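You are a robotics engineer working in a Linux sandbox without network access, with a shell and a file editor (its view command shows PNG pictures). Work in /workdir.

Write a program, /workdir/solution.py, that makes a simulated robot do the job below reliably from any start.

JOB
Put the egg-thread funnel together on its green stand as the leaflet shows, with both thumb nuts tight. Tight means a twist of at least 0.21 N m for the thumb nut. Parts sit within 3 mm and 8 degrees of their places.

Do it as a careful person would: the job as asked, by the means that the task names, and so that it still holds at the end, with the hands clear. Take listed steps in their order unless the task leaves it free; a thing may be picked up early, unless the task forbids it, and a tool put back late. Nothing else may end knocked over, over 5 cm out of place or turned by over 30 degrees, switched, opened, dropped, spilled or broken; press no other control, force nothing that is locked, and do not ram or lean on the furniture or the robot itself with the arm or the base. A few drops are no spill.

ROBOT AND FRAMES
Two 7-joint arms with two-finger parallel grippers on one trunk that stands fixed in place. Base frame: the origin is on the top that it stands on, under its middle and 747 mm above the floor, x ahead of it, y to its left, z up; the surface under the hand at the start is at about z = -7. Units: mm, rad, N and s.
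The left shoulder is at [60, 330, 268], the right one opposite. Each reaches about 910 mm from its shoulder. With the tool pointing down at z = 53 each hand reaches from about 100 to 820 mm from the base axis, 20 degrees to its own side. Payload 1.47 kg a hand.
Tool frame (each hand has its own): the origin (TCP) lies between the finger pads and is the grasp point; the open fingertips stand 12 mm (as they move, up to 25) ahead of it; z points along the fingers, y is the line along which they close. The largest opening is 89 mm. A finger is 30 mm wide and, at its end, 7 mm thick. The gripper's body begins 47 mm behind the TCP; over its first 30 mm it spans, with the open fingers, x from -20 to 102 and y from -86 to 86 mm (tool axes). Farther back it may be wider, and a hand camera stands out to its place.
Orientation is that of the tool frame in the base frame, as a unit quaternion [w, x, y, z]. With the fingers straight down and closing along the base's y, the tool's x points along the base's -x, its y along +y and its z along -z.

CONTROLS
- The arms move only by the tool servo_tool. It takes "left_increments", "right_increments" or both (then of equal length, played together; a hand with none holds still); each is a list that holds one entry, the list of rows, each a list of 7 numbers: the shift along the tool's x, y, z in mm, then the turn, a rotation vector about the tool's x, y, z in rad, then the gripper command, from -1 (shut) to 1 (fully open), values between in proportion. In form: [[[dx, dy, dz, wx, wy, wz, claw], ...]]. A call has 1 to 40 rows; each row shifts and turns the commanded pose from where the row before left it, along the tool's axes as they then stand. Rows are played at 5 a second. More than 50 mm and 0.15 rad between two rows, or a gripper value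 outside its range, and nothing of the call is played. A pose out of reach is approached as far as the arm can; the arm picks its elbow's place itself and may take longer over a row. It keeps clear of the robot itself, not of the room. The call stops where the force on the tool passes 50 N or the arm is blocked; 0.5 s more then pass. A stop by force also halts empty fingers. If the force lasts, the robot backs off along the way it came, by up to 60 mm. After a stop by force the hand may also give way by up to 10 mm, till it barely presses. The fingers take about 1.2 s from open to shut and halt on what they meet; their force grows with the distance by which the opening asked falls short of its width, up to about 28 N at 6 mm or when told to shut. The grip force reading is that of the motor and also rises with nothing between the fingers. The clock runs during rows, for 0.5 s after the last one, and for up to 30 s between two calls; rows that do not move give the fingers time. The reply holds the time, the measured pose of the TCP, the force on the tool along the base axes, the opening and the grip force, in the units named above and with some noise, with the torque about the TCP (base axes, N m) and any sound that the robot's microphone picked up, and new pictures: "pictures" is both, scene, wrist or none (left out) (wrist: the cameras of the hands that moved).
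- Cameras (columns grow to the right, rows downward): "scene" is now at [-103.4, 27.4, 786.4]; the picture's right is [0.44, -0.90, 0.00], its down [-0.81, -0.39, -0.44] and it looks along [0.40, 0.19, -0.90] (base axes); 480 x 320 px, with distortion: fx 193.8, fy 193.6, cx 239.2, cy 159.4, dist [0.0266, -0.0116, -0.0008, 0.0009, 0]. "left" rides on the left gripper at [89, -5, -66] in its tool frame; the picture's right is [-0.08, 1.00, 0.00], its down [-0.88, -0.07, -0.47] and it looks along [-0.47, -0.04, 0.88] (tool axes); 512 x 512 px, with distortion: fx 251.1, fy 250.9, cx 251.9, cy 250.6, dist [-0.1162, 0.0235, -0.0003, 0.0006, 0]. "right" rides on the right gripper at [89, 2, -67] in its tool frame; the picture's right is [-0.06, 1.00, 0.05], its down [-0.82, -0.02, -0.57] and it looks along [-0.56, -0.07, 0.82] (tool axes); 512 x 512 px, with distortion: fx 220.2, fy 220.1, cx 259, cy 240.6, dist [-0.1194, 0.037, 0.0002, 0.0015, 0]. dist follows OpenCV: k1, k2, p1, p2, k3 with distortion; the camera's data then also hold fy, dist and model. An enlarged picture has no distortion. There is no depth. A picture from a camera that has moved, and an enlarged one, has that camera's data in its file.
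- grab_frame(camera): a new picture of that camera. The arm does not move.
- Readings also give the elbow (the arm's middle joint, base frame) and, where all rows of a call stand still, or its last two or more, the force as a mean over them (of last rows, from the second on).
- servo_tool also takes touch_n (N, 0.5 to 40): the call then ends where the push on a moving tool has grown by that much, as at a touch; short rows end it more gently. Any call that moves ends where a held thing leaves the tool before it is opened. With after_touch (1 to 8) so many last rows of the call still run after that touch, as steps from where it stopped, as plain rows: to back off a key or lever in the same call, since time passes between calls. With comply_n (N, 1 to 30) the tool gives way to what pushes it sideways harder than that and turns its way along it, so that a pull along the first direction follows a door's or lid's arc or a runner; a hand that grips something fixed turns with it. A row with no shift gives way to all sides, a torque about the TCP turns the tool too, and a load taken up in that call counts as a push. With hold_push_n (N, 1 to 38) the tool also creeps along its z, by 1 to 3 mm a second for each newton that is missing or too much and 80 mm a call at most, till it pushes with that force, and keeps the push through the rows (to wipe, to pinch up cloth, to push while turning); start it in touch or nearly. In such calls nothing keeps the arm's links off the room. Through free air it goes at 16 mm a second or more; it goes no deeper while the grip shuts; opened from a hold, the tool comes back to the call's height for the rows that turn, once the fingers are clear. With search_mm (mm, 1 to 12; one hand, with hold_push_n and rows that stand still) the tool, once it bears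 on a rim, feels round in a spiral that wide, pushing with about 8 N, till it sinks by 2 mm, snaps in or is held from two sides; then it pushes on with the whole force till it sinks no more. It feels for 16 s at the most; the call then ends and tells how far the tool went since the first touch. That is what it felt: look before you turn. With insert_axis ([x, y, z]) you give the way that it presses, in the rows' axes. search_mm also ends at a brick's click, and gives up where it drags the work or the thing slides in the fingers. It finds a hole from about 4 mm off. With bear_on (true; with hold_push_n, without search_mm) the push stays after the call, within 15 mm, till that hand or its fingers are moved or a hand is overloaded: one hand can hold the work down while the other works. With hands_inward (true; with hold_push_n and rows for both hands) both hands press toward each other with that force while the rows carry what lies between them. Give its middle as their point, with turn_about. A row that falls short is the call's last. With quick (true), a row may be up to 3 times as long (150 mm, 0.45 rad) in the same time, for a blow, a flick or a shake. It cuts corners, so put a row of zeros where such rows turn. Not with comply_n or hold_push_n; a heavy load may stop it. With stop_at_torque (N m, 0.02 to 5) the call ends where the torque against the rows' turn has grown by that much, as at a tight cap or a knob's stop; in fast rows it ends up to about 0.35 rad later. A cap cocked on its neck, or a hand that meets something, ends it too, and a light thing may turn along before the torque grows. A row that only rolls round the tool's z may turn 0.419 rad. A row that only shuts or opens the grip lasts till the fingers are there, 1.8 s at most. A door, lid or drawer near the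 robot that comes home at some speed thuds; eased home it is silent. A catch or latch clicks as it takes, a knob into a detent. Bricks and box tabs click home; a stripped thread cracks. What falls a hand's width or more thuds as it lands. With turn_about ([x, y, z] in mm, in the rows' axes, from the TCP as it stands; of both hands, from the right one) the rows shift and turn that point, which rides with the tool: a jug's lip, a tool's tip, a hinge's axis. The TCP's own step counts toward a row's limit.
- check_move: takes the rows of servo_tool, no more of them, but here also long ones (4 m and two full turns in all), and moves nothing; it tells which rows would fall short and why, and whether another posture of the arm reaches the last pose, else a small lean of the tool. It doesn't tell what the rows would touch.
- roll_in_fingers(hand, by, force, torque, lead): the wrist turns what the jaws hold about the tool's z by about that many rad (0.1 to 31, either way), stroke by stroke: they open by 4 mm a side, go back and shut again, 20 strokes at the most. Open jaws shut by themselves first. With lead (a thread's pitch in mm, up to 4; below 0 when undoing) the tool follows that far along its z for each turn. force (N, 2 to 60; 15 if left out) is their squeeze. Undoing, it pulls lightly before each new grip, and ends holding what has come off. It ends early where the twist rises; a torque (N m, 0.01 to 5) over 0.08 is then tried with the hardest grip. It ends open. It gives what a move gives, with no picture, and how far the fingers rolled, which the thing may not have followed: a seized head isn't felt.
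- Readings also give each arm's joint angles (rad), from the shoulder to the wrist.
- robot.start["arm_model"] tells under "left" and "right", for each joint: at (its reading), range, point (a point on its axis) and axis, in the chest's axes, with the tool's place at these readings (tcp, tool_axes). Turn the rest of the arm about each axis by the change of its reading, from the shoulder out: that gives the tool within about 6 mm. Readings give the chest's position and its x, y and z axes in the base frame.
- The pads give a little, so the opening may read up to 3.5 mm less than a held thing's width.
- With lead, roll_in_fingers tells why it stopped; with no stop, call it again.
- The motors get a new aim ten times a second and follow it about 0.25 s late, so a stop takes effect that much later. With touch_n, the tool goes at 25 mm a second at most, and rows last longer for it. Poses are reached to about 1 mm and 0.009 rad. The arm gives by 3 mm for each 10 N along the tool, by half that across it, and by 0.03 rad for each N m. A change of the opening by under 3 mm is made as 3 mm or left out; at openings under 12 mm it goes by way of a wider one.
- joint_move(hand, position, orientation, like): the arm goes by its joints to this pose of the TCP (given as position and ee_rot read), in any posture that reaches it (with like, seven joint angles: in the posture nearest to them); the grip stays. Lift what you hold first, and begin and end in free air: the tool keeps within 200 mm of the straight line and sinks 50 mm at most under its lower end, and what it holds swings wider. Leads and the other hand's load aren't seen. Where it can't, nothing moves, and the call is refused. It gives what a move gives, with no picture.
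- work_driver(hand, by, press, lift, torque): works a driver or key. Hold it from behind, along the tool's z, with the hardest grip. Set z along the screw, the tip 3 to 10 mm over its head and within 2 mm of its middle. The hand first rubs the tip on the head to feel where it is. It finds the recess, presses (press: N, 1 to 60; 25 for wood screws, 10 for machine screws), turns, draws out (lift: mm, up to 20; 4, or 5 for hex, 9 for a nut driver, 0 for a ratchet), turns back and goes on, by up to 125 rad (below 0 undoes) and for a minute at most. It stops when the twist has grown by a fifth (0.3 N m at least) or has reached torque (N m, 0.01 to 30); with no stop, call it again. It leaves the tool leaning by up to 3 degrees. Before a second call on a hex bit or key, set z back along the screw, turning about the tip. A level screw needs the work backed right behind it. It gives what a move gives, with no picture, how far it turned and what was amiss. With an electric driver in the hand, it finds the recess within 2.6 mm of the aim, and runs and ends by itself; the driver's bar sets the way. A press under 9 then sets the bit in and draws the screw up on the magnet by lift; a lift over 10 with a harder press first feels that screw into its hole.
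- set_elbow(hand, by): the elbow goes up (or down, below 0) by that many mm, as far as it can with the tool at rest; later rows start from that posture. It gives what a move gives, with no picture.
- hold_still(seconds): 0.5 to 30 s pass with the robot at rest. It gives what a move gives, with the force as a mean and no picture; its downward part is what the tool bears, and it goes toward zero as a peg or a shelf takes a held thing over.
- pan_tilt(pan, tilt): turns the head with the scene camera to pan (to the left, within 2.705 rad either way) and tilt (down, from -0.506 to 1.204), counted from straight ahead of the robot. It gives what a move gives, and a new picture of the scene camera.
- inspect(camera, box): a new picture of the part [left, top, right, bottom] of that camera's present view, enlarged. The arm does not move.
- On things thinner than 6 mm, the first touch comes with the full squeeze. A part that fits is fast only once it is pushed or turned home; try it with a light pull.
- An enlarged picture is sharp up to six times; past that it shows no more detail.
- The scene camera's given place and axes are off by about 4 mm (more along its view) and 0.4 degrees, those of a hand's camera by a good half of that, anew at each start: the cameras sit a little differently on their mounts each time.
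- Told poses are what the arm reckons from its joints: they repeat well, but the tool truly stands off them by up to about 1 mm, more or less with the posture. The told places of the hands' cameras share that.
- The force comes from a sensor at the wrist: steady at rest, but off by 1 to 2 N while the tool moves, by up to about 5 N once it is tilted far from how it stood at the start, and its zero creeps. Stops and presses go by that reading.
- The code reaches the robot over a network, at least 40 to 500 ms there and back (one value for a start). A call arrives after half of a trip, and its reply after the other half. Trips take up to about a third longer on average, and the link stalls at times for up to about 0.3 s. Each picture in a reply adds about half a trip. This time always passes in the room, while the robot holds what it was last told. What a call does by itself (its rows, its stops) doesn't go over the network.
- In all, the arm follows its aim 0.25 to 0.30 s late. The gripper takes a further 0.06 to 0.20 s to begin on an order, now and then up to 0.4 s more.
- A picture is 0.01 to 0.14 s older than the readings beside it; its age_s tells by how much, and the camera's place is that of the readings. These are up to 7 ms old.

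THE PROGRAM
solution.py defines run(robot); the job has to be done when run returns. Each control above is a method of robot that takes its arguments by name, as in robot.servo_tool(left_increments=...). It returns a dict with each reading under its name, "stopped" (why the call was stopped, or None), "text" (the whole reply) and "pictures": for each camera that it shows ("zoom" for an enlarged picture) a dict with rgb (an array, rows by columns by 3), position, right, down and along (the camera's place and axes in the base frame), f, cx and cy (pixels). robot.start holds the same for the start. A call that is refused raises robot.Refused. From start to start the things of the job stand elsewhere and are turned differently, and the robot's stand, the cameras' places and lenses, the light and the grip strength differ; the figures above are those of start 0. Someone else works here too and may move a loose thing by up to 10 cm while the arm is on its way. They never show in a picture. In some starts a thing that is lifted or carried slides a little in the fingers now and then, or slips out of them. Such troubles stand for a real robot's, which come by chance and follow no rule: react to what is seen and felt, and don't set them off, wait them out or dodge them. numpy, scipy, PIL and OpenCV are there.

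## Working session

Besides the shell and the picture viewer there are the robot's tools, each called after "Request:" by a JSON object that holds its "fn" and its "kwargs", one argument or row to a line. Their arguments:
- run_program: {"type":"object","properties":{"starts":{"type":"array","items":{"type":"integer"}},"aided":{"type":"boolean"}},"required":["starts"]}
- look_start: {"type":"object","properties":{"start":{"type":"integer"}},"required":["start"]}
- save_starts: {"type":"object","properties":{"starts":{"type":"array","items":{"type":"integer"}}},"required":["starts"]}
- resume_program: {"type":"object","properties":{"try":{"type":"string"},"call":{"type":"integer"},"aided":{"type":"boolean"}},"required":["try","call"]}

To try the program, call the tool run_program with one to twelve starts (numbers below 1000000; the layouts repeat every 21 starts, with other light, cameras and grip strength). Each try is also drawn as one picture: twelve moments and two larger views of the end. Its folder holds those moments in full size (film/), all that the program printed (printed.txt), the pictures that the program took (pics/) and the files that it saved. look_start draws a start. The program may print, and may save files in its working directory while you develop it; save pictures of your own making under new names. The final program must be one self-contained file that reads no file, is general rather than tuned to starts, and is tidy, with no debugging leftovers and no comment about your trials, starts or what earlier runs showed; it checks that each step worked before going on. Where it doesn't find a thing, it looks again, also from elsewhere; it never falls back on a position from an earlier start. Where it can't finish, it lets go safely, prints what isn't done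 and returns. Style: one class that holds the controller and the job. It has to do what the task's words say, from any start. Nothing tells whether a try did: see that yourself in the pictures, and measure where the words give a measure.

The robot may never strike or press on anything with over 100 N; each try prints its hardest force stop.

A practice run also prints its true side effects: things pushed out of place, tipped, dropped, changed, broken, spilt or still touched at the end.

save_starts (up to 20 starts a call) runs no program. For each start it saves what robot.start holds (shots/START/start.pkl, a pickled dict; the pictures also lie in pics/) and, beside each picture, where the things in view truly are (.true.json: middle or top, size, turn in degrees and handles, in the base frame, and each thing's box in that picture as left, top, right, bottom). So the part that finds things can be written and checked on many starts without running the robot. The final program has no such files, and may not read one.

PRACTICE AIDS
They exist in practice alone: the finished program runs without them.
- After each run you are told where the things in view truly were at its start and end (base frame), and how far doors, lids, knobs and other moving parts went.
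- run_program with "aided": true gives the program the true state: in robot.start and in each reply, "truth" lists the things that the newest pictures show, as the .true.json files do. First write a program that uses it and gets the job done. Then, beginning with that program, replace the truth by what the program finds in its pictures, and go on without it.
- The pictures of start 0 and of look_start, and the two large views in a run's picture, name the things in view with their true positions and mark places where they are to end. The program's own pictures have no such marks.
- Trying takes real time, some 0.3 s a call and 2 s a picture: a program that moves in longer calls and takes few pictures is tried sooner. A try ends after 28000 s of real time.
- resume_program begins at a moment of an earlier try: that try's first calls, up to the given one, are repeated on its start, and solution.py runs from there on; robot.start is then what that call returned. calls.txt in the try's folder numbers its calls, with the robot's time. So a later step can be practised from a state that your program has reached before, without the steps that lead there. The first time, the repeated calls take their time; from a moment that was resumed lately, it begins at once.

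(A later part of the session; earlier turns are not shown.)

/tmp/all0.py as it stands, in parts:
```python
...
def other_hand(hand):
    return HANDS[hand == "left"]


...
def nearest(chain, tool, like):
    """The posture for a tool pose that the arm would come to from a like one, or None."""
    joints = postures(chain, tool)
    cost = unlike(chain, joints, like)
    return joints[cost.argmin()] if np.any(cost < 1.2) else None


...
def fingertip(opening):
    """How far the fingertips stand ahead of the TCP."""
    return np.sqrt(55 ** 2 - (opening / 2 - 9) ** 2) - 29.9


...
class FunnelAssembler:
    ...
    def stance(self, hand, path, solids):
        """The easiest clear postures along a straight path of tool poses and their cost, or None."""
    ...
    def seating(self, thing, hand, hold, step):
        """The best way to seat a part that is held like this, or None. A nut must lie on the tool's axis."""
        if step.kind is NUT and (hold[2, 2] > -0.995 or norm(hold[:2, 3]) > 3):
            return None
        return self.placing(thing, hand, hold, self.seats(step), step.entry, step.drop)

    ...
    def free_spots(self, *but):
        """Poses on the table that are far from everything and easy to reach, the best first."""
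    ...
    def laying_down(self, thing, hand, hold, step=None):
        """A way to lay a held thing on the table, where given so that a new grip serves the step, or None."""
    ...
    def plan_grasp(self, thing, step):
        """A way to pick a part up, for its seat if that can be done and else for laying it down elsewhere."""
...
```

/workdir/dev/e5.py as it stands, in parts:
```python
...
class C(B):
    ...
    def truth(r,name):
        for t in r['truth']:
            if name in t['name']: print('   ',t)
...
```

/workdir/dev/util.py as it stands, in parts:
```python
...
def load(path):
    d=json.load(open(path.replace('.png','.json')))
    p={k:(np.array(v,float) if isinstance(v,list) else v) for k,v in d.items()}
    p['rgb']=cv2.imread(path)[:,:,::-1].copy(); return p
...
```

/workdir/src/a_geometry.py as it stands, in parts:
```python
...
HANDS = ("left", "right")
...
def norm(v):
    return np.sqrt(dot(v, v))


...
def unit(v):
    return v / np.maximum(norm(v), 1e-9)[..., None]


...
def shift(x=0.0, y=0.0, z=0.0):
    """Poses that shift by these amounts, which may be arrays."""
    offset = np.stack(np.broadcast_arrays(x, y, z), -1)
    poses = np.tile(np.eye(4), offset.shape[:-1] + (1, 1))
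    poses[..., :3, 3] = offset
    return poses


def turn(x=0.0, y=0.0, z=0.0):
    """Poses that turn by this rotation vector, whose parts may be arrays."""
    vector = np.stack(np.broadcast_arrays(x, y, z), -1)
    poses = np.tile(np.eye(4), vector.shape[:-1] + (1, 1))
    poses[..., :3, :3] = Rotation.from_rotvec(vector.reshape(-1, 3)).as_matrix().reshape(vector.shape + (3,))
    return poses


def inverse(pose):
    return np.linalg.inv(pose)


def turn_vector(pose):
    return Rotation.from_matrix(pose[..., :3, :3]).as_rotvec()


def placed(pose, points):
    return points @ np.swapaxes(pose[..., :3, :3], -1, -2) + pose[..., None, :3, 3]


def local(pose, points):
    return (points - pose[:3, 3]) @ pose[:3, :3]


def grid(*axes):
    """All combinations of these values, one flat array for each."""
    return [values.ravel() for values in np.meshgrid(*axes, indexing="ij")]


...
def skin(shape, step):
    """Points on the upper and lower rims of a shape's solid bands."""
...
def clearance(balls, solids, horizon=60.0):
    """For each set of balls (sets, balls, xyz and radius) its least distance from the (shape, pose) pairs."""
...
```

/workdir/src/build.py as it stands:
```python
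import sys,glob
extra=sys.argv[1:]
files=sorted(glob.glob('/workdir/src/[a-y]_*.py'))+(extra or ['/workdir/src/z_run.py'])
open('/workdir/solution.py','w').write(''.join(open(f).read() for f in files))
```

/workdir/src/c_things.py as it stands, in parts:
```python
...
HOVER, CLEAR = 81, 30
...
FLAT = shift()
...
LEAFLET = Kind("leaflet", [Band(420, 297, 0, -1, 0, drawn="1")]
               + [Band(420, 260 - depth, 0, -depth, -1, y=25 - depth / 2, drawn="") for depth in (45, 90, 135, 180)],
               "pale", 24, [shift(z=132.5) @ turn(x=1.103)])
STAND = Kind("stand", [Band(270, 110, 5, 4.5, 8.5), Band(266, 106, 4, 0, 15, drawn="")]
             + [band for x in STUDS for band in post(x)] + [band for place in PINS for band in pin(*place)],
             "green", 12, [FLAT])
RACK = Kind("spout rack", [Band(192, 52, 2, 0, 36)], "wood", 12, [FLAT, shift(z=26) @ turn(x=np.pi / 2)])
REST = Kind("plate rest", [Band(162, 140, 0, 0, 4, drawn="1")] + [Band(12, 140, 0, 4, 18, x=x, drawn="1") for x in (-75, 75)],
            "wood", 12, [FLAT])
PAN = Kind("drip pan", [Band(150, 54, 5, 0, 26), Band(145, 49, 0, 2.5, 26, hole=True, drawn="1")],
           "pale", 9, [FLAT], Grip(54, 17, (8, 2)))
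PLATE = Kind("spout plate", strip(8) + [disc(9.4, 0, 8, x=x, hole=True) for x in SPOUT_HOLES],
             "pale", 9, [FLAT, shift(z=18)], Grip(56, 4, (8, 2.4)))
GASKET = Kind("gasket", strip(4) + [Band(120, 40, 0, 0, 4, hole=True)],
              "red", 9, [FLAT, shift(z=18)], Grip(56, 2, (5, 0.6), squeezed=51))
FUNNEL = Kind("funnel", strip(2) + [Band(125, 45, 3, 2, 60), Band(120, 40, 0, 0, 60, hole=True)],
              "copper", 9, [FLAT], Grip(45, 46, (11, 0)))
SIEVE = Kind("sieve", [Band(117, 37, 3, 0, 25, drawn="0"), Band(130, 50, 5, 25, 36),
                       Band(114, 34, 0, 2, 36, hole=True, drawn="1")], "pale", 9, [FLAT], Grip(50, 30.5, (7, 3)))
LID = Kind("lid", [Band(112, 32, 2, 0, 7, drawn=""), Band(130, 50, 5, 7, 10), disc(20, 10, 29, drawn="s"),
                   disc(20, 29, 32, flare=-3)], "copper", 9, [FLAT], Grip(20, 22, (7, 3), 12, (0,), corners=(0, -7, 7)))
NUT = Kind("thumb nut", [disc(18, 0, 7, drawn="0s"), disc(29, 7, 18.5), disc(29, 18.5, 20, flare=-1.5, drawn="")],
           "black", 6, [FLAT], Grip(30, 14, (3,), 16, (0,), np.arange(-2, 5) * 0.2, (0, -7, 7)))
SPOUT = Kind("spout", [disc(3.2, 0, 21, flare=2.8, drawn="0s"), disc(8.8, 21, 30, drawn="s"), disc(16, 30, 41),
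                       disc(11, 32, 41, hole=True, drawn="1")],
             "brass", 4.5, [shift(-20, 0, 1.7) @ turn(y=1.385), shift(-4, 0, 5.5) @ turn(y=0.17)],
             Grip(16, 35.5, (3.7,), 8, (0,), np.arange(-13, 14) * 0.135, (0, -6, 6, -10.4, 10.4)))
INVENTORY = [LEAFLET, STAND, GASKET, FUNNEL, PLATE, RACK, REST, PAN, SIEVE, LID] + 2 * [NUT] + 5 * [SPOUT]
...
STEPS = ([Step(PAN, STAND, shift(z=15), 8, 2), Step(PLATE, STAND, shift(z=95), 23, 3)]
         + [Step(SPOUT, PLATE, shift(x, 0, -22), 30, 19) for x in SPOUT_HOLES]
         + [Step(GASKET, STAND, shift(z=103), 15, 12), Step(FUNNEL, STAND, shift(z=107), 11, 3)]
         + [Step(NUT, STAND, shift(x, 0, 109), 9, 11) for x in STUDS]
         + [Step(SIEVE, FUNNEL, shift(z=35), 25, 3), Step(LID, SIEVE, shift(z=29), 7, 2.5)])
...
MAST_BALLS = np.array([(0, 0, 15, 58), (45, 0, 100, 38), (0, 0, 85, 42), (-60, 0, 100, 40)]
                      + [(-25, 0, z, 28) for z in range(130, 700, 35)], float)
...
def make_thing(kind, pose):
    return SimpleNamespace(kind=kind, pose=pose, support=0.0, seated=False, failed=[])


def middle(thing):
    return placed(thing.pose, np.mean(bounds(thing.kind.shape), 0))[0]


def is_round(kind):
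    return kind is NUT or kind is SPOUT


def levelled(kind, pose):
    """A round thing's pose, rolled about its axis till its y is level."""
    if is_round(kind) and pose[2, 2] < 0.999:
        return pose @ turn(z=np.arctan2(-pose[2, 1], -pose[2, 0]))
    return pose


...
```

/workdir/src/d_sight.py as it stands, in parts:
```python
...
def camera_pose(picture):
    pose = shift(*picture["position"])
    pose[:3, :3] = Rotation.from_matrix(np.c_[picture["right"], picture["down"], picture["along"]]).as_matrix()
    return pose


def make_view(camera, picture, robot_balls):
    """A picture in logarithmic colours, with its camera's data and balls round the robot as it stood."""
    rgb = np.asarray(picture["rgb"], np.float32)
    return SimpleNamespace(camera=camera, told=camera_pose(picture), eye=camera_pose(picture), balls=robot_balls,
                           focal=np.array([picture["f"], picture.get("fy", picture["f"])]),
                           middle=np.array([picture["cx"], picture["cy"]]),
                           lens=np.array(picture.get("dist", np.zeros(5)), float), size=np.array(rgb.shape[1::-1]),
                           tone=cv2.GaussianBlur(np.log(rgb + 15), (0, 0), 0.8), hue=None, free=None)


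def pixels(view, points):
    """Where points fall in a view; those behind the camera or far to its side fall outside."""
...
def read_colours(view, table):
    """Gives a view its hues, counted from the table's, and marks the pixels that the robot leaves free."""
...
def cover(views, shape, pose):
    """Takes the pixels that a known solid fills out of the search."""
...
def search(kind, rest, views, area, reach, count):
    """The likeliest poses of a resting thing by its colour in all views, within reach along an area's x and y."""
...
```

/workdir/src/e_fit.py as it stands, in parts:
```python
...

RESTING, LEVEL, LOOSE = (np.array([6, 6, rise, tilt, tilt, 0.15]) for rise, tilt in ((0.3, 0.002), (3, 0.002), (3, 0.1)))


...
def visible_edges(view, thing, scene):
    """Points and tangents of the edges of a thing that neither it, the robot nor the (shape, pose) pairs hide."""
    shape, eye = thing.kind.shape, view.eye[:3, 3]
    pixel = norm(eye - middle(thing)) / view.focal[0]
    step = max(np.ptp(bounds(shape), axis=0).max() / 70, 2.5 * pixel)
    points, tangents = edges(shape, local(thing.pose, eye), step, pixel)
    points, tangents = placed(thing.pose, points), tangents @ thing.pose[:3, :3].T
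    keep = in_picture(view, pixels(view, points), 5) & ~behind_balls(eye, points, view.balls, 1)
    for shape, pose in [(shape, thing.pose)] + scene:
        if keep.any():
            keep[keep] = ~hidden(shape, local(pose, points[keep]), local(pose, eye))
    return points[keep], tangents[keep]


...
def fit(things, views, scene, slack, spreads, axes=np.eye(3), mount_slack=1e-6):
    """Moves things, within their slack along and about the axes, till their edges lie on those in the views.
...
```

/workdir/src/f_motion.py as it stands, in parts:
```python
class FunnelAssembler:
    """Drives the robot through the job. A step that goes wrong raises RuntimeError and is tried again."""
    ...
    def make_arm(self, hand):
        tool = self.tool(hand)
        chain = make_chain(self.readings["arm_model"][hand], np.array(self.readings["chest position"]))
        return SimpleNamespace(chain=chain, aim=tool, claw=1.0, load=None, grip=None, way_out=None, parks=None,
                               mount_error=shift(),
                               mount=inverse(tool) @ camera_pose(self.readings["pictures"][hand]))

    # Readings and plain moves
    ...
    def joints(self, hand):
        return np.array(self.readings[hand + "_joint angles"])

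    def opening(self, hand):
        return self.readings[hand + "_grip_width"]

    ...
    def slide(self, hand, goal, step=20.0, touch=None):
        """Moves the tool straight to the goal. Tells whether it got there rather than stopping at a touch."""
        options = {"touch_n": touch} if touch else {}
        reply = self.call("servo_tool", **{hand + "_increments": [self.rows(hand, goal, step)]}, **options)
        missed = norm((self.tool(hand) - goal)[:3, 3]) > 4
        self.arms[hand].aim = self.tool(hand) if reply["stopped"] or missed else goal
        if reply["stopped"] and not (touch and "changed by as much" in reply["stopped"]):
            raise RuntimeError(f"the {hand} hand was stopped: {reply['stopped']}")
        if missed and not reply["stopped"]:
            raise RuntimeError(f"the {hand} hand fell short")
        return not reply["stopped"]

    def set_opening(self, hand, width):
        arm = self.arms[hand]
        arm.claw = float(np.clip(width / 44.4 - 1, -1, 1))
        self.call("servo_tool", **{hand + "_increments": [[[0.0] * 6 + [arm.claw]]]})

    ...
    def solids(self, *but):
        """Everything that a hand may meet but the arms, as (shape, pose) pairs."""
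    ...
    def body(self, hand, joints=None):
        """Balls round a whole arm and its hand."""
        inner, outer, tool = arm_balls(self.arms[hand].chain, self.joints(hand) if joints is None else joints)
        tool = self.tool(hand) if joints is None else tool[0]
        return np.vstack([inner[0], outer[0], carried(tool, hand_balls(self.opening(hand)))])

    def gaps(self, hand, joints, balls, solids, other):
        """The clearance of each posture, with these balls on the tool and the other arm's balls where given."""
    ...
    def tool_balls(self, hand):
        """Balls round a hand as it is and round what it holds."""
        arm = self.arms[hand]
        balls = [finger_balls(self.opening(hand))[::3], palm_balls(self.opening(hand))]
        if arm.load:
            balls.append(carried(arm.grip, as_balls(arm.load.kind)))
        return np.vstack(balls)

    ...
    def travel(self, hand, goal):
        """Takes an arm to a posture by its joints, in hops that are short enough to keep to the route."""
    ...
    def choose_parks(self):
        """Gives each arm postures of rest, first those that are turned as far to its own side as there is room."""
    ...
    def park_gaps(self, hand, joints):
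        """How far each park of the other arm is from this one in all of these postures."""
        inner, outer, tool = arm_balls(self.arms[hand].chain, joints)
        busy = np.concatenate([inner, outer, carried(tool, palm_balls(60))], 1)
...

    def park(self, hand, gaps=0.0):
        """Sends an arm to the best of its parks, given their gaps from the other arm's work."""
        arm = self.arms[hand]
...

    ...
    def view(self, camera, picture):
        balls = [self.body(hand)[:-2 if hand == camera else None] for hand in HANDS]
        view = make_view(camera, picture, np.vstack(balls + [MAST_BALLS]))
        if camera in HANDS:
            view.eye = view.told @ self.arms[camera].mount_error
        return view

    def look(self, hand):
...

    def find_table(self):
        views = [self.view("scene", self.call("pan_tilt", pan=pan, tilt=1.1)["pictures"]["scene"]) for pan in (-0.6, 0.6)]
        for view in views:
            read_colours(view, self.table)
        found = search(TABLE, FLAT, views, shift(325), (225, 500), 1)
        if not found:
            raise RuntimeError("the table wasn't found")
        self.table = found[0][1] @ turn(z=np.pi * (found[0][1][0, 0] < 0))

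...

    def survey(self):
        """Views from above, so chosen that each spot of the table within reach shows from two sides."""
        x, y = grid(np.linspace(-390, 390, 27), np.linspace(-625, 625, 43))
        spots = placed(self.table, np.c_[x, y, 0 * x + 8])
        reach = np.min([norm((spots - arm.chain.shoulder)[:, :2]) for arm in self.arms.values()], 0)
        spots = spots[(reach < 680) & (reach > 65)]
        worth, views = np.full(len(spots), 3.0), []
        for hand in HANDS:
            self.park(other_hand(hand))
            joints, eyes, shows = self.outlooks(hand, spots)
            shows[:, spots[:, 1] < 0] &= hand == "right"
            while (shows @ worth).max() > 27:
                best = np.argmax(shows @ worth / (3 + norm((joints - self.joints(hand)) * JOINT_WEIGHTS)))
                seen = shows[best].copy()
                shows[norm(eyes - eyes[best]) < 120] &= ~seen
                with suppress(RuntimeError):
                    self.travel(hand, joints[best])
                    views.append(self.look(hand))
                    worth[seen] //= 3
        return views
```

```bash
cd /workdir; cp -r src src_ctx3
python - <<'EOF'
import re
def sub(f,a,b,n=1):
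    s=open(f).read(); assert s.count(a)>=1,(f,a); open(f,'w').write(s.replace(a,b) if n==0 else s.replace(a,b,n))
sub('src/d_sight.py','''def make_view(camera, picture, robot_balls):
    """A picture in logarithmic colours, with its camera's data and balls round the robot as it stood."""
    rgb = np.asarray(picture["rgb"], np.float32)
    return SimpleNamespace(camera=camera, told=camera_pose(picture), eye=camera_pose(picture), balls=robot_balls,
''','''def make_view(camera, picture, robot_balls=None, loads=()):
    """A picture in logarithmic colours, with its camera's data and the robot and its loads as they stood."""
    rgb = np.asarray(picture["rgb"], np.float32)
    return SimpleNamespace(camera=camera, eye=camera_pose(picture), balls=robot_balls, loads=list(loads),
''')
sub('src/e_fit.py','[(shape, thing.pose)] + scene:','[(shape, thing.pose)] + view.loads + scene:')
sub('src/e_fit.py','''RESTING, LEVEL, LOOSE = (np.array([6, 6, rise, tilt, tilt, 0.15]) for rise, tilt in ((0.3, 0.002), (3, 0.002), (3, 0.1)))
''','''# How far a thing is likely to be off along and about three axes
RESTING = np.array([6, 6, 0.3, 0.002, 0.002, 0.15])
LEVEL = np.array([6, 6, 3, 0.002, 0.002, 0.15])
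LOOSE = np.array([6, 6, 3, 0.1, 0.1, 0.15])
STANDING = np.array([3, 3, 0.7, 0.002, 0.002, 0.02])
SEATED = np.array([1, 1, 3, 0.02, 0.02, 0.01])
HELD = np.array([3, 0.7, 2, 0.015, 0.05, 0.03])
''')
sub('src/f_motion.py','''        return SimpleNamespace(chain=chain, aim=tool, claw=1.0, load=None, grip=None, way_out=None, parks=None,
                               mount_error=shift(),
                               mount=inverse(tool) @ camera_pose(self.readings["pictures"][hand]))
''','''        camera = make_view(hand, self.readings["pictures"][hand])
        return SimpleNamespace(chain=chain, aim=tool, claw=1.0, load=None, grip=None, way_out=None, parks=None,
                               camera=camera, mount=inverse(tool) @ camera.eye, mount_error=shift())
''')
sub('src/f_motion.py','''        missed = norm((self.tool(hand) - goal)[:3, 3]) > 4
        self.arms[hand].aim = self.tool(hand) if reply["stopped"] or missed else goal
''','''        error = (self.tool(hand) - goal)[:3, 3]
        missed = norm(error) > 4
        self.arms[hand].aim = self.tool(hand) if reply["stopped"] or missed else shift(*0.3 * error) @ goal
''')
sub('src/f_motion.py','''        view = make_view(camera, picture, np.vstack(balls + [MAST_BALLS]))
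        if camera in HANDS:
            view.eye = view.told @ self.arms[camera].mount_error
        return view
''','''        loads = [(arm.load.kind.shape, self.tool(hand) @ arm.grip) for hand, arm in self.arms.items() if arm.load]
        view = make_view(camera, picture, np.vstack(balls + [MAST_BALLS]), loads)
        if camera in HANDS:
            view.eye = view.eye @ self.arms[camera].mount_error
        return view
''')
sub('src/f_motion.py','''    def find_table(self):''','''    def close_up(self, hand, kind, pose):
        """A view of a thing from where the hand is, enlarged if the thing is small in it."""
        arm = self.arms[hand]
        arm.camera.eye = self.tool(hand) @ arm.mount
        uv = pixels(arm.camera, placed(pose, skin(kind.shape, 10)))
        side = max(1.8 * np.ptp(uv, axis=0).max(), 90)
        if side > 300:
            return self.look(hand)
        corner = np.clip((uv.min(0) + uv.max(0) - side) / 2, 0, arm.camera.size - side)
        reply = self.call("inspect", camera=hand, box=np.r_[corner, corner + side].astype(int).tolist())
        return self.view(hand, reply["pictures"]["zoom"])

    def find_table(self):''')
sub('src/f_motion.py','''    def survey(self):
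        """Views from above, so chosen that each spot of the table within reach shows from two sides."""''','''    def survey(self, area, radius):
        """Views from above, so chosen that each spot within reach in an area shows from two sides."""''')
sub('src/f_motion.py','''        spots = spots[(reach < 680) & (reach > 65)]''','''        spots = spots[(reach < 680) & (reach > 65) & (norm(local(area, spots)) < radius)]''')
sub('src/c_things.py','squeezed=51','squeezed=52.5')
sub('src/c_things.py','''def levelled(''','''def as_held(kind):
    """A kind of part as it is between the fingers, which make a soft one narrower."""
    share = (kind.grip.squeezed or kind.grip.width) / kind.grip.width
    return kind._replace(shape=[band._replace(width=share * band.width, corner=share * band.corner)
                                for band in kind.shape])


def levelled(''')
EOF
cat > src/g_find.py <<'EOF'

    # Finding the things

    def of_kind(self, kind):
        return [thing for thing in self.things if thing.kind is kind]

    def screens(self, *but):
        """Everything that may hide something from a camera but what the views themselves know of."""
        return self.solids(*but)[3:]

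    def guesses(self, kind, views, area, reach, count):
        """Scores and rough poses for a kind of thing. The plate rest is mostly hidden under what lies on it."""
        if kind is not REST:
            return [guess for rest in kind.rests for guess in search(kind, rest, views, area, reach, count)]
        under = [shift(z=area[2, 3] - thing.pose[2, 3]) @ thing.pose
                 for thing in self.of_kind(PLATE) + self.of_kind(GASKET)]
        return [(0.5, shift(*np.mean(under, 0)[:3, 3] - pose[:3, 3]) @ pose @ turn(z=yaw) @ shift(x))
                for pose in under for yaw, x in zip(*grid(np.linspace(-0.3, 0.3, 5), (-12, 0, 12)))]

    def candidates(self, kind, views, area, reach, count):
        """Things of a kind that the views show in an area, the likeliest first and none inside a known thing."""
        scene, rated = self.screens(), []
        for score, pose in self.guesses(kind, views, area, reach, count):
            thing = make_thing(kind, pose)
            fit([thing], views, scene, LOOSE if kind is LEAFLET else LEVEL, np.array([0.5, 0.25, 0.1]) * kind.grain)
            rated.append((score + 2 * thing.support, thing))
        found = []
        for rating, thing in sorted(rated, key=lambda pair: -pair[0]):
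            core = np.r_[middle(thing), 0].reshape(1, 1, 4)
            if rating > 1.0 and clearance(core, scene + [(kind.shape, other.pose) for other in found])[0] > 2:
                found.append(thing)
        return found

    def missing(self, kind):
        return sum(entry is kind for entry in INVENTORY) - len(self.of_kind(kind))

    def identify(self, kinds, views, area, reach=(400, 635)):
        """Adds to the known things those of these kinds that are missing and that the views show in an area."""
        for view in views:
            read_colours(view, self.table)
        for shape, pose in self.screens():
            cover(views, shape, pose)
        for kind in filter(self.missing, kinds):
            for thing in self.candidates(kind, views, area, reach, 4 * self.missing(kind))[:self.missing(kind)]:
                self.things.append(thing)
                cover(views, kind.shape, thing.pose)

    def calibrate(self, views, slack):
        """Finds how the cameras sit on the hands from the things in many views."""
        things = [thing for thing in self.things if thing.kind not in (LEAFLET, REST, SPOUT)]
        errors = fit(things, views, self.screens(*things), slack, (2.5, 1.5, 1), mount_slack=np.repeat((2.5, 0.004), 3))
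        for hand, arm in self.arms.items():
            arm.mount_error = arm.mount_error @ errors[hand]

    def settle(self, thing):
        """Puts a thing at the height of the way of resting that it is nearest to."""
        height = thing.pose[2, 3] - self.table[2, 3]
        rest = min(thing.kind.rests, key=lambda rest: abs(rest[2, 3] - height) + 50 * abs(rest - thing.pose)[2, 2])
        thing.pose = levelled(thing.kind, shift(z=rest[2, 3] - height) @ thing.pose)

    def feel_table(self):
        """Takes the table's level by touching it with the fingertips."""
        for spot in self.free_spots():
            hand = HANDS[int(spot[1, 3] < 0)]
            tool = shift(*spot[:3, 3]) @ turn(y=np.pi) @ shift(z=-fingertip(self.opening(hand)))
            found = self.stance(hand, shift(z=np.linspace(0, HOVER, 4)) @ tool, self.solids())
            if found:
                self.go_to(hand, found[0])
                self.arms[hand].way_out = self.arms[hand].aim
                self.slide(hand, shift(z=8) @ tool)
                if not self.slide(hand, shift(z=-8) @ tool, 1.5, touch=2):
                    self.table[2, 3] += (self.tool(hand) - tool)[2, 3]
                return self.withdraw(hand)

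    def take_stock(self):
        """Looks the table over for the things and measures where they are."""
        for hand in HANDS:
            self.slide(hand, shift(z=max(345 - self.tool(hand)[2, 3], 0)) @ self.tool(hand), 40)
            self.set_opening(hand, 30)
        self.find_table()
        self.choose_parks()
        self.table[2, 3] = -5
        views = self.survey(self.table, 1000)
        self.identify((LEAFLET, STAND, GASKET, FUNNEL, PLATE, RACK, PAN, SIEVE, LID), views, self.table)
        self.calibrate(views, LEVEL)
        self.table[2, 3] = np.median([thing.pose[2, 3] for thing in self.things if thing.kind.rests[-1] is FLAT])
        self.identify((REST, NUT, SPOUT), views, self.table)
        self.surveyed = True
        self.feel_table()
        for thing in self.things[1:]:
            self.settle(thing)
        self.calibrate(views, RESTING)

    def find_again(self, kind, area):
        """Looks for a missing thing, first round where it was and then all over the table."""
        area = shift(*area[:2, 3], self.table[2, 3])
        for place, radius, reach in ((area, 150, (140, 140)), (self.table, 1000, (400, 635))):
            known = len(self.things)
            self.identify([kind], self.survey(place, radius), place, reach)
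            if len(self.things) > known:
                return self.settle(self.things[-1])
        raise RuntimeError(f"the {kind.name} wasn't found")

EOF
cat > src/i_work.py <<'EOF'

    # Handling

    def go_to(self, hand, joints):
        """Makes room for an arm's work in these postures and takes it to the last of them."""
        self.park(other_hand(hand), self.park_gaps(hand, joints))
        self.travel(hand, joints[-1])

    def withdraw(self, hand):
        """Takes a hand back out of where it has reached in."""
        arm = self.arms[hand]
        if arm.way_out is not None:
            self.slide(hand, arm.way_out, 15)
            arm.way_out = None

    def can_slide(self, hand, goal):
        """Whether a straight way to the goal is clear for the arm, the hand and its load."""
        arm, way = self.arms[hand], [self.joints(hand)]
        for pose in shift(*np.outer((arm.aim - goal)[:3, 3], np.linspace(0.75, 0, 4))) @ goal:
            way.append(nearest(arm.chain, pose, way[-1]))
            if way[-1] is None or np.abs(way[-1] - way[-2]).max() > 0.5:
                return False
        room = self.tool_balls(hand), self.solids(), self.body(other_hand(hand))
        return self.gaps(hand, np.array(way[1:]), *room).min() > 5

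    def check_hold(self, hand):
        """Makes sure that the load is still between the fingers."""
        arm = self.arms[hand]
        thing, grip = arm.load, arm.load.kind.grip
        if not -3.5 < self.opening(hand) - (grip.squeezed or grip.width) < 3:
            arm.load, thing.pose = None, self.tool(hand) @ arm.grip
            raise RuntimeError(f"the {thing.kind.name} isn't in the fingers")

    def sight(self, thing, views):
        """Measures where a loose thing lies. One that isn't there any more is looked for."""
        slack = RESTING if thing.pose[2, 2] > 0.999 or thing.pose[2, 2] < 0.5 else LOOSE * (1, 1, 0.3, 1, 1, 1)
        fit([thing], views, self.screens(thing), slack, np.array([0.35, 0.2, 0.1, 0.05]) * thing.kind.grain)
        thing.pose = levelled(thing.kind, thing.pose)
        if thing.support < 0.35:
            raise RuntimeError(f"the {thing.kind.name} isn't where it was")

    def pick(self, thing, grasp):
        """Picks a thing up, with a look at it from afar and one from close by."""
        hand, arm, grip = grasp.hand, self.arms[grasp.hand], thing.kind.grip
        self.set_opening(hand, grasp.opening)
        self.go_to(hand, grasp.joints)
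        arm.way_out = arm.aim
        views = [self.close_up(hand, thing.kind, thing.pose)]
        self.sight(thing, views)
        self.slide(hand, shift(*0.3 * grasp.way) @ thing.pose @ grasp.hold)
        self.sight(thing, views + [self.close_up(hand, thing.kind, thing.pose)])
        tool = thing.pose @ grasp.hold
        self.slide(hand, shift(*0.25 * grasp.way) @ tool)
        if not self.slide(hand, tool, 4, touch=4) and norm((self.tool(hand) - tool)[:3, 3]) > 2.5:
            raise RuntimeError(f"the fingers met something at the {thing.kind.name}")
        self.set_opening(hand, grip.squeezed)
        arm.load, arm.grip = thing, inverse(self.tool(hand)) @ thing.pose
        arm.grip[1, 3] = inverse(grasp.hold)[1, 3]
        arm.way_out = shift(*grasp.way) @ arm.aim
        self.check_hold(hand)
        self.slide(hand, shift(*0.2 * grasp.way) @ arm.aim, 6)
        self.withdraw(hand)
        self.check_hold(hand)

    def sight_load(self, hand, view):
        """Measures how the load sits in the fingers."""
        arm = self.arms[hand]
        tool = view.eye @ inverse(arm.mount @ arm.mount_error)
        held = make_thing(as_held(arm.load.kind), tool @ arm.grip)
        bare = SimpleNamespace(**dict(vars(view), loads=[]))
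        fit([held], [bare], [], HELD, np.array([0.35, 0.2, 0.1, 0.05]) * held.kind.grain, tool[:3, :3])
        arm.grip, arm.load.support = inverse(tool) @ held.pose, held.support

    def sight_host(self, host, views):
        """Measures where a part of the assembly is, and with it the whole."""
        before = host.pose
        fit([host], views, self.screens(host), STANDING, (3, 1.5, 0.8, 0.4))
        for thing in self.things:
            if thing is not host and (thing.seated or thing.kind is STAND):
                thing.pose = host.pose @ inverse(before) @ thing.pose

    def side_views(self, hand, aside):
        """Views past the load from both sides of where the hand is."""
        centre, views = self.arms[hand].aim, []
        across = unit(centre[:3, 1] * (1, 1, 0))
        for side in (aside, -aside):
            for goal in shift(*side * across[:2], np.array([0, 40])) @ centre:
                if self.can_slide(hand, goal):
                    self.slide(hand, goal, 25)
                    views.append(self.look(hand))
                    self.slide(hand, centre, 25)
                    break
        return views or [self.look(hand)]

    def let_go(self, hand, opening):
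        arm = self.arms[hand]
        arm.load.pose, arm.load = self.tool(hand) @ arm.grip, None
        self.set_opening(hand, opening)

    def lay_down(self, move):
        """Lays the load on the table."""
        hand, arm = move.hand, self.arms[move.hand]
        thing = arm.load
        self.go_to(hand, move.joints)
        self.check_hold(hand)
        self.sight_load(hand, self.close_up(hand, thing.kind, self.tool(hand) @ arm.grip))
        tool, arm.way_out = move.pose @ inverse(arm.grip), shift(z=40) @ arm.aim
        self.slide(hand, shift(z=8) @ tool)
        self.slide(hand, shift(z=-3) @ tool, 3, touch=2)
        self.let_go(hand, move.opening)
        self.settle(thing)
        self.withdraw(hand)

    def seat(self, move, step):
        """Brings the load over its seat, measures both and lowers it."""
        hand, arm = move.hand, self.arms[move.hand]
        thing, host = arm.load, self.of_kind(step.host)[0]
        on_host = inverse(host.pose) @ move.pose
        self.go_to(hand, move.joints)
        self.check_hold(hand)
        self.sight_load(hand, self.close_up(hand, thing.kind, self.tool(hand) @ arm.grip))
        self.sight_host(host, self.side_views(hand, 30 if is_round(thing.kind) else 70))
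        seat = host.pose @ on_host
        tool = seat @ inverse(arm.grip)
        arm.way_out = shift(z=step.entry + CLEAR) @ tool
        self.slide(hand, shift(z=step.entry + 6) @ tool, 12)
        self.slide(hand, shift(z=move.way[2] or -1.5) @ tool, 2.5, touch=3)
        short = (self.tool(hand) - tool)[2, 3]
        if short > step.drop + 1:
            raise RuntimeError(f"the {thing.kind.name} stopped {short:.0f} mm above its seat")
        if step.kind is NUT:
            self.screw(hand, tool)
        self.let_go(hand, move.opening)
        arm.way_out = shift(z=60) @ arm.aim
        self.withdraw(hand)
        thing.pose = seat
        self.check_seat(hand, thing, host)

    def screw(self, hand, tool):
        arm = self.arms[hand]
        for _ in range(5):
            reply = self.call("roll_in_fingers", hand=hand, by=31, force=15, torque=0.3, lead=1.25)
            arm.aim = self.tool(hand)
            print(reply["stopped"], reply["text"].split("\n")[-4:], (self.tool(hand) - tool)[:3, 3], self.joints(hand))
            if reply["stopped"]:
                break

    def check_seat(self, hand, thing, host):
        """Looks whether a part sits in its place."""
        on_host = inverse(host.pose) @ thing.pose
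        views = [self.look(hand)]
        self.sight_host(host, views)
        thing.pose = seat = host.pose @ on_host
        if is_round(thing.kind):
            views = [self.close_up(hand, thing.kind, seat)]
        fit([thing], views, self.screens(thing), SEATED, (2, 1, 0.5))
        thing.seated = True

    def do_step(self, step):
        """Makes one try at a step, from whatever state the last one left."""
        hand = next((hand for hand in HANDS if self.arms[hand].load), None)
        if hand is None:
            loose = [thing for thing in self.of_kind(step.kind) if not thing.seated]
            thing = min(loose, key=lambda thing: len(thing.failed))
            grasp, _ = self.plan_grasp(thing, step)
            self.pick(thing, grasp)
            hand = grasp.hand
        thing, hold = self.arms[hand].load, inverse(self.arms[hand].grip)
        move = self.seating(thing, hand, hold, step)
        if move:
            return self.seat(move, step)
        move = self.laying_down(thing, hand, hold, step) or self.laying_down(thing, hand, hold)
        self.lay_down(move)
        self.do_step(step)

    def assemble(self):
        self.take_stock()
        for step in STEPS:
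            for _ in range(3):
                try:
                    self.do_step(step)
                    break
                except RuntimeError as trouble:
                    print(trouble)
                    for hand in HANDS:
                        self.withdraw(hand)
            else:
                return
        for hand in HANDS:
            self.park(hand)
EOF
cat > src/z_run.py <<'EOF'


def run(robot):
    FunnelAssembler(robot).assemble()
EOF
cat > dev/dbg.py <<'EOF'


def run(robot):
    import pickle,time,traceback,copy
    np.set_printoptions(precision=1,suppress=True,linewidth=200)
    job=FunnelAssembler(robot); truth={}; log=open('log.txt','w'); n=[0]; fits=[]
    NAME={'funnel':'copper funnel','spout':'brass spout','sieve':'yolk sieve','lid':'funnel lid','stand':'funnel stand'}
    def say(*a): print(n[0],*a,file=log,flush=True)
    call=job.call
    def spy(control,**a):
        r=call(control,**a); n[0]+=1
        if r.get('truth') is not None and r.get('pictures'): truth['now']=r['truth']
        if r.get('stopped'): say('  STOP',control,r['stopped'][:200])
        for line in (r.get('text') or '').split('\n'):
            if 'sound' in line or 'heard' in line or 'microphone' in line: say('  SOUND',line[:150])
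        return r
    job.call=spy
    def err(th):
        tr=[t for t in truth.get('now',[]) if t['name']==NAME.get(th.kind.name,th.kind.name)]
        if not tr: return ''
        t=min(tr,key=lambda t:norm(middle(th)-t['centre']))
        return 'err %s tilt %.1f/%s'%(middle(th)-t['centre'],np.degrees(np.arccos(min(th.pose[2,2],1))),t['tilt'])
    plain=globals()['fit']
    def spy_fit(things,views,scene,slack,spreads,*a,**k):
        before=things[0].pose.copy(); m0=middle(things[0]); r=plain(things,views,scene,slack,spreads,*a,**k); th=things[0]
        if job.surveyed and len(things)==1:
            import sys
            who=sys._getframe(1).f_code.co_name
            say('  fit',who,th.kind.name,'sup %.2f'%th.support,'moved',middle(th)-m0,np.degrees(turn_vector(th.pose@inverse(before))),err(th))
        return r
    globals()['fit']=spy_fit
    def wrap(name,info):
        f=getattr(job,name)
        def g(*a,**k):
            say(name,info(*a),'t %.0f'%job.readings['clock']); return f(*a,**k)
        setattr(job,name,g)
    pit=lambda T:'p%.0f'%np.degrees(np.arcsin(np.clip(T[2,0],-1,1)))
    wrap('pick',lambda t,g:'%s %s %s %s c%.1f'%(t.kind.name,middle(t),g.hand,pit(t.pose@g.hold),g.cost))
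    wrap('seat',lambda m,s:'%s %s ^%.0f'%(s.kind.name,pit(m.pose@m.hold),m.way[2]))
    wrap('lay_down',lambda m:m.pose[:3,3])
    wrap('feel_table',lambda:job.table[2,3])
    wrap('calibrate',lambda *a:job.table[2,3])
    wrap('let_go',lambda h,o:job.opening(h))
    try: job.assemble()
    except Exception: print(traceback.format_exc()[-1500:]); say(traceback.format_exc())
    print('calls',n[0],'clock',job.readings['clock'])
EOF
python src/build.py dev/dbg.py; python -c "import solution"
```

```text
(no output)
```

Request:
{"fn": "run_program", "kwargs": {
  "starts": [1,2,5,9],
  "aided": true
}}

```text
start 1: the program ran to its end; ended at 136 s after 68 calls; force stops 0; side effects: fios pan is still touched; picture: runs/014_start1/film.png
truly, at the start (base frame, mm): drip pan middle [277.0, -186.0, 9.0], turned -91.0 degrees; spout plate middle [207.0, 446.0, 18.0], turned 91.0 degrees; gasket middle [318.0, 419.0, 16.0], turned 98.0 degrees; copper funnel middle [473.0, 347.0, 26.0], turned -82.0 degrees; brass spout middle [376.0, 142.0, 1.0], turned -24.0 degrees; brass spout middle [448.0, -43.0, 1.0], turned 125.0 degrees; brass spout middle [421.0, 135.0, 1.0], turned -20.0 degrees; brass spout middle [438.0, -293.0, 1.0], turned -135.0 degrees; brass spout middle [171.0, -200.0, 21.0], turned 96.0 degrees; yolk sieve middle [351.0, -98.0, 14.0], turned -89.0 degrees; funnel lid middle [348.0, -252.0, 12.0], turned -103.0 degrees; thumb nut middle [252.0, -298.0, 6.0], turned -120.0 degrees; thumb nut middle [180.0, -331.0, 6.0], turned -28.0 degrees; funnel stand middle [266.0, 102.0, 55.0], turned -98.0 degrees; leaflet middle [614.0, -40.0, 128.0], turned -103.0 degrees; plate rest middle [271.0, 426.0, 5.0], turned -96.0 degrees
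truly, at the end (base frame, mm): drip pan middle [278.0, -186.0, 90.0], turned -91.0 degrees; spout plate middle [207.0, 446.0, 18.0], turned 91.0 degrees; gasket middle [318.0, 419.0, 16.0], turned 98.0 degrees; copper funnel middle [473.0, 347.0, 26.0], turned -82.0 degrees; brass spout middle [448.0, -43.0, 1.0], turned 125.0 degrees; brass spout middle [438.0, -293.0, 1.0], turned -135.0 degrees; brass spout middle [171.0, -200.0, 21.0], turned 96.0 degrees; yolk sieve middle [351.0, -98.0, 14.0], turned -89.0 degrees; funnel lid middle [348.0, -252.0, 12.0], turned -103.0 degrees; thumb nut middle [252.0, -298.0, 6.0], turned -120.0 degrees; thumb nut middle [180.0, -331.0, 6.0], turned -28.0 degrees; spout rack middle [141.0, -180.0, 14.0], turned -94.0 degrees; funnel stand middle [266.0, 102.0, 55.0], turned -98.0 degrees; leaflet middle [614.0, -40.0, 128.0], turned -103.0 degrees
no free way for the left arm
no free way for the left arm
no free way for the left arm
calls 68 clock 135.9

start 2: the program ran to its end; ended at 134 s after 64 calls; force stops 0; side effects: none; picture: runs/014_start2/film.png
truly, at the start (base frame, mm): drip pan middle [423.0, 29.0, 10.0], turned 101.0 degrees; spout plate middle [237.0, 509.0, 19.0], turned 64.0 degrees; gasket middle [339.0, 480.0, 17.0], turned 78.0 degrees; copper funnel middle [487.0, 457.0, 27.0], turned -64.0 degrees; brass spout middle [514.0, 261.0, 2.0], turned 1.0 degrees; brass spout middle [403.0, 152.0, 2.0], turned -170.0 degrees; brass spout middle [186.0, -246.0, 2.0], turned 169.0 degrees; brass spout middle [115.0, -174.0, 2.0], turned 85.0 degrees; brass spout middle [482.0, -64.0, 2.0], turned 119.0 degrees; yolk sieve middle [448.0, -221.0, 15.0], turned -142.0 degrees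; funnel lid middle [346.0, -45.0, 13.0], turned 79.0 degrees; thumb nut middle [221.0, -259.0, 7.0], turned -122.0 degrees; thumb nut middle [142.0, 92.0, 7.0], turned 168.0 degrees; funnel stand middle [304.0, 198.0, 56.0], turned -96.0 degrees; spout rack middle [213.0, -107.0, 15.0], turned -45.0 degrees; plate rest middle [300.0, 489.0, 6.0], turned -105.0 degrees
truly, at the end (base frame, mm): drip pan middle [490.0, 55.0, 10.0], turned 101.0 degrees; spout plate middle [237.0, 509.0, 19.0], turned 64.0 degrees; gasket middle [339.0, 480.0, 17.0], turned 78.0 degrees; copper funnel middle [487.0, 457.0, 27.0], turned -64.0 degrees; brass spout middle [514.0, 261.0, 2.0], turned 1.0 degrees; brass spout middle [403.0, 152.0, 2.0], turned -170.0 degrees; brass spout middle [186.0, -246.0, 2.0], turned 169.0 degrees; brass spout middle [115.0, -174.0, 2.0], turned 85.0 degrees; brass spout middle [482.0, -64.0, 2.0], turned 119.0 degrees; yolk sieve middle [448.0, -221.0, 15.0], turned -142.0 degrees; funnel lid middle [346.0, -45.0, 13.0], turned 79.0 degrees; thumb nut middle [221.0, -259.0, 7.0], turned -122.0 degrees; thumb nut middle [142.0, 92.0, 7.0], turned 168.0 degrees; leaflet middle [649.0, 56.0, 130.0], turned -95.0 degrees; funnel stand middle [304.0, 198.0, 56.0], turned -96.0 degrees; spout rack middle [213.0, -107.0, 15.0], turned -45.0 degrees
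the fingers met something at the drip pan
the drip pan isn't where it was
the drip pan isn't where it was
calls 64 clock 133.5

start 5: the program ran to its end; ended at 175 s after 78 calls; force stops 0; side effects: none; picture: runs/014_start5/film.png
truly, at the start (base frame, mm): drip pan middle [352.0, -204.0, 4.0], turned 78.0 degrees; gasket middle [215.0, 526.0, 11.0], turned 91.0 degrees; copper funnel middle [409.0, 485.0, 21.0], turned -78.0 degrees; brass spout middle [376.0, 251.0, -3.0], turned 117.0 degrees; brass spout middle [527.0, -64.0, -3.0], turned -47.0 degrees; brass spout middle [138.0, 133.0, -3.0], turned -54.0 degrees; brass spout middle [375.0, 209.0, -3.0], turned 89.0 degrees; brass spout middle [536.0, 22.0, -3.0], turned -142.0 degrees; yolk sieve middle [405.0, 30.0, 9.0], turned -66.0 degrees; funnel lid middle [334.0, -5.0, 7.0], turned 105.0 degrees; thumb nut middle [127.0, -38.0, 1.0], turned -134.0 degrees; thumb nut middle [419.0, 161.0, 1.0], turned -73.0 degrees; leaflet middle [630.0, 312.0, 124.0], turned -83.0 degrees; spout rack middle [248.0, -38.0, 9.0], turned -86.0 degrees; funnel stand middle [263.0, 229.0, 50.0], turned -86.0 degrees; plate rest middle [173.0, 524.0, 0.0], turned -84.0 degrees
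truly, at the end (base frame, mm): drip pan middle [270.0, -249.0, 4.0], turned 79.0 degrees; spout plate middle [110.0, 529.0, 13.0], turned 82.0 degrees; gasket middle [215.0, 526.0, 11.0], turned 91.0 degrees; copper funnel middle [409.0, 485.0, 21.0], turned -78.0 degrees; brass spout middle [527.0, -64.0, -3.0], turned -47.0 degrees; brass spout middle [138.0, 133.0, -3.0], turned -54.0 degrees; brass spout middle [536.0, 22.0, -3.0], turned -142.0 degrees; yolk sieve middle [405.0, 30.0, 9.0], turned -66.0 degrees; funnel lid middle [334.0, -5.0, 7.0], turned 105.0 degrees; thumb nut middle [127.0, -38.0, 1.0], turned -134.0 degrees; spout rack middle [248.0, -38.0, 9.0], turned -86.0 degrees
the fingers met something at the drip pan
the drip pan isn't where it was
the drip pan isn't where it was
calls 78 clock 174.6

start 9: the program ran to its end; ended at 145 s after 77 calls; force stops 0; side effects: none; picture: runs/014_start9/film.png
truly, at the start (base frame, mm): drip pan middle [228.0, -340.0, 8.0], turned 100.0 degrees; spout plate middle [207.0, 518.0, 17.0], turned 66.0 degrees; gasket middle [302.0, 498.0, 15.0], turned 81.0 degrees; copper funnel middle [451.0, 388.0, 25.0], turned 71.0 degrees; brass spout middle [163.0, 171.0, 1.0], turned -36.0 degrees; brass spout middle [452.0, -185.0, 1.0], turned -108.0 degrees; brass spout middle [113.0, -92.0, 1.0], turned -27.0 degrees; brass spout middle [418.0, -234.0, 1.0], turned -7.0 degrees; brass spout middle [342.0, -157.0, 1.0], turned -70.0 degrees; yolk sieve middle [400.0, -53.0, 13.0], turned -54.0 degrees; funnel lid middle [444.0, 162.0, 11.0], turned 115.0 degrees; thumb nut middle [95.0, -189.0, 5.0], turned -25.0 degrees; thumb nut middle [508.0, -97.0, 5.0], turned -11.0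 degrees; leaflet middle [667.0, 162.0, 128.0], turned -100.0 degrees; funnel stand middle [298.0, 203.0, 54.0], turned -94.0 degrees; spout rack middle [258.0, -90.0, 13.0], turned -87.0 degrees
truly, at the end (base frame, mm): drip pan middle [228.0, -340.0, 8.0], turned 100.0 degrees; spout plate middle [207.0, 518.0, 17.0], turned 66.0 degrees; gasket middle [302.0, 498.0, 15.0], turned 81.0 degrees; copper funnel middle [451.0, 388.0, 25.0], turned 71.0 degrees; brass spout middle [163.0, 171.0, 1.0], turned -36.0 degrees; brass spout middle [452.0, -185.0, 1.0], turned -108.0 degrees; brass spout middle [113.0, -92.0, 1.0], turned -27.0 degrees; brass spout middle [418.0, -234.0, 1.0], turned -7.0 degrees; brass spout middle [342.0, -157.0, 1.0], turned -70.0 degrees; yolk sieve middle [400.0, -53.0, 13.0], turned -54.0 degrees; funnel lid middle [444.0, 162.0, 11.0], turned 115.0 degrees; thumb nut middle [95.0, -189.0, 5.0], turned -25.0 degrees; spout rack middle [258.0, -90.0, 13.0], turned -87.0 degrees
the left hand fell short
the left hand fell short
the left hand fell short
calls 77 clock 144.7
```

```bash
cd /workdir; for s in 1 2 5 9; do echo == $s; cat runs/014_start$s/log.txt | cut -c1-220; done; tail -8 runs/014_start9/calls.txt | cut -c1-300
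```

```text
== 1
49 calibrate -5.0 t 71
49 feel_table -3.7685834700040024 t 71
53   STOP servo_tool stopped in row 8 (right hand): the force on the tool changed by as much as was asked; the commanded pose now lies on the row's line, as far along as the tool got
54 calibrate -3.593326832439078 t 110
54 pick drip pan [ 279.9 -187.2    9.3] left p17 c2.5 t 110
61   fit sight drip pan sup 0.71 moved [-1.6  0.8  0.1] [0.  0.  0.1] err [ 1.3 -0.4  0.4] tilt 0.0/0
63   fit sight drip pan sup 0.73 moved [ 0.  -0.   0.1] [ 0.  0. -0.] err [ 1.3 -0.4  0.5] tilt 0.0/0
68 seat drip pan p17 ^0 t 136
68 seat drip pan p17 ^0 t 136
68 seat drip pan p17 ^0 t 136
== 2
43 calibrate -5.0 t 75
43 feel_table -4.388805096430547 t 75
47   STOP servo_tool stopped in row 7 (right hand): the force on the tool changed by as much as was asked; the commanded pose now lies on the row's line, as far along as the tool got
48 calibrate -2.7263672597766675 t 112
48 pick drip pan [424.1  30.2  10.3] right p17 c2.5 t 112
51   fit sight drip pan sup 0.67 moved [-1.2 -0.8  0.2] [0.  0.  0.1] err [-0.   0.4  0.5] tilt 0.1/0
53   fit sight drip pan sup 0.35 moved [ 0.  -0.1  0.2] [ 0.  0. -0.] err [-65.  -25.6   0.7] tilt 0.1/0
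55   STOP servo_tool stopped in row 6 (right hand): the force on the tool changed by as much as was asked; the commanded pose now lies on the row's line, as far along as the tool got
56 pick drip pan [423.   29.4  10.7] right p17 c2.6 t 126
59   fit sight drip pan sup 0.09 moved [8.4 1.6 0. ] [ 0.   0.  -2.1] err [-58.6 -24.    0.7] tilt 0.1/0
60 pick drip pan [431.4  31.   10.7] right p17 c2.1 t 130
63   fit sight drip pan sup 0.11 moved [ 2.8  0.1 -0. ] [-0.   0.   0.5] err [-55.7 -23.9   0.7] tilt 0.1/0
== 5
47 calibrate -5.0 t 79
47 feel_table -7.844308632158625 t 79
50   STOP servo_tool stopped in row 8 (right hand): the force on the tool changed by as much as was asked; the commanded pose now lies on the row's line, as far along as the tool got
51 calibrate -8.39332683243908 t 123
51 pick drip pan [ 354.  -203.5    4.5] left p17 c2.4 t 123
57   fit sight drip pan sup 0.84 moved [-1.6 -1.4  0.3] [-0.   0.   0.3] err [ 0.4 -0.9  0.8] tilt 0.0/0
59   fit sight drip pan sup 0.44 moved [0.  0.  0.1] [-0.  0. -0.] err [82.4 44.1  0.9] tilt 0.0/0
61   STOP servo_tool stopped in row 6 (left hand): the force on the tool changed by as much as was asked; the commanded pose now lies on the row's line, as far along as the tool got
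62 pick drip pan [ 352.4 -204.9    4.9] right p17 c2.1 t 145
69   fit sight drip pan sup 0.06 moved [-3.3  0.2  0. ] [-0.  -0.  -2.3] err [79.2 44.4  0.9] tilt 0.0/0
70 pick drip pan [ 349.2 -204.6    4.9] left p17 c2.4 t 160
77   fit sight drip pan sup 0.09 moved [-7.7  2.1  0. ] [-0.  -0.   1.7] err [71.4 46.5  0.9] tilt 0.0/0
== 9
42 calibrate -5.0 t 66
42 feel_table -5.382260198253983 t 66
46   STOP servo_tool stopped in row 7 (right hand): the force on the tool changed by as much as was asked; the commanded pose now lies on the row's line, as far along as the tool got
47 calibrate -4.67174773134658 t 106
47 pick drip pan [ 229.7 -339.5    8.2] left p17 c2.5 t 106
56   fit sight drip pan sup 0.70 moved [-2.1 -0.6  0.2] [ 0.   0.  -0.9] err [-0.4 -0.1  0.4] tilt 0.0/0
58   fit sight drip pan sup 0.76 moved [ 0.4 -0.6  0.7] [0. 0. 0.] err [-0.  -0.7  1.1] tilt 0.1/0
61 pick drip pan [ 228.  -340.7    9.1] left p17 c2.6 t 129
64   fit sight drip pan sup 0.77 moved [-0.2 -0.1  0.1] [ 0.  0. -0.] err [-0.2 -0.8  1.2] tilt 0.1/0
66   fit sight drip pan sup 0.79 moved [0.2 0.  0.1] [-0. -0.  0.] err [ 0.  -0.8  1.3] tilt 0.0/0
69 pick drip pan [ 228.  -340.8    9.3] left p17 c2.6 t 137
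72   fit sight drip pan sup 0.79 moved [0.  0.1 0. ] [-0. -0.  0.] err [ 0.  -0.7  1.3] tilt 0.0/0
74   fit sight drip pan sup 0.81 moved [-0.1 -0.2  0.2] [-0. -0.  0.] err [-0.  -0.9  1.5] tilt 0.0/0
70 138.4 s servo_tool
71 139.3 s joint_move
72 139.4 s grab_frame
73 140.7 s servo_tool
74 140.7 s grab_frame
75 141.6 s servo_tool
76 143.0 s servo_tool
77 144.7 s servo_tool
```

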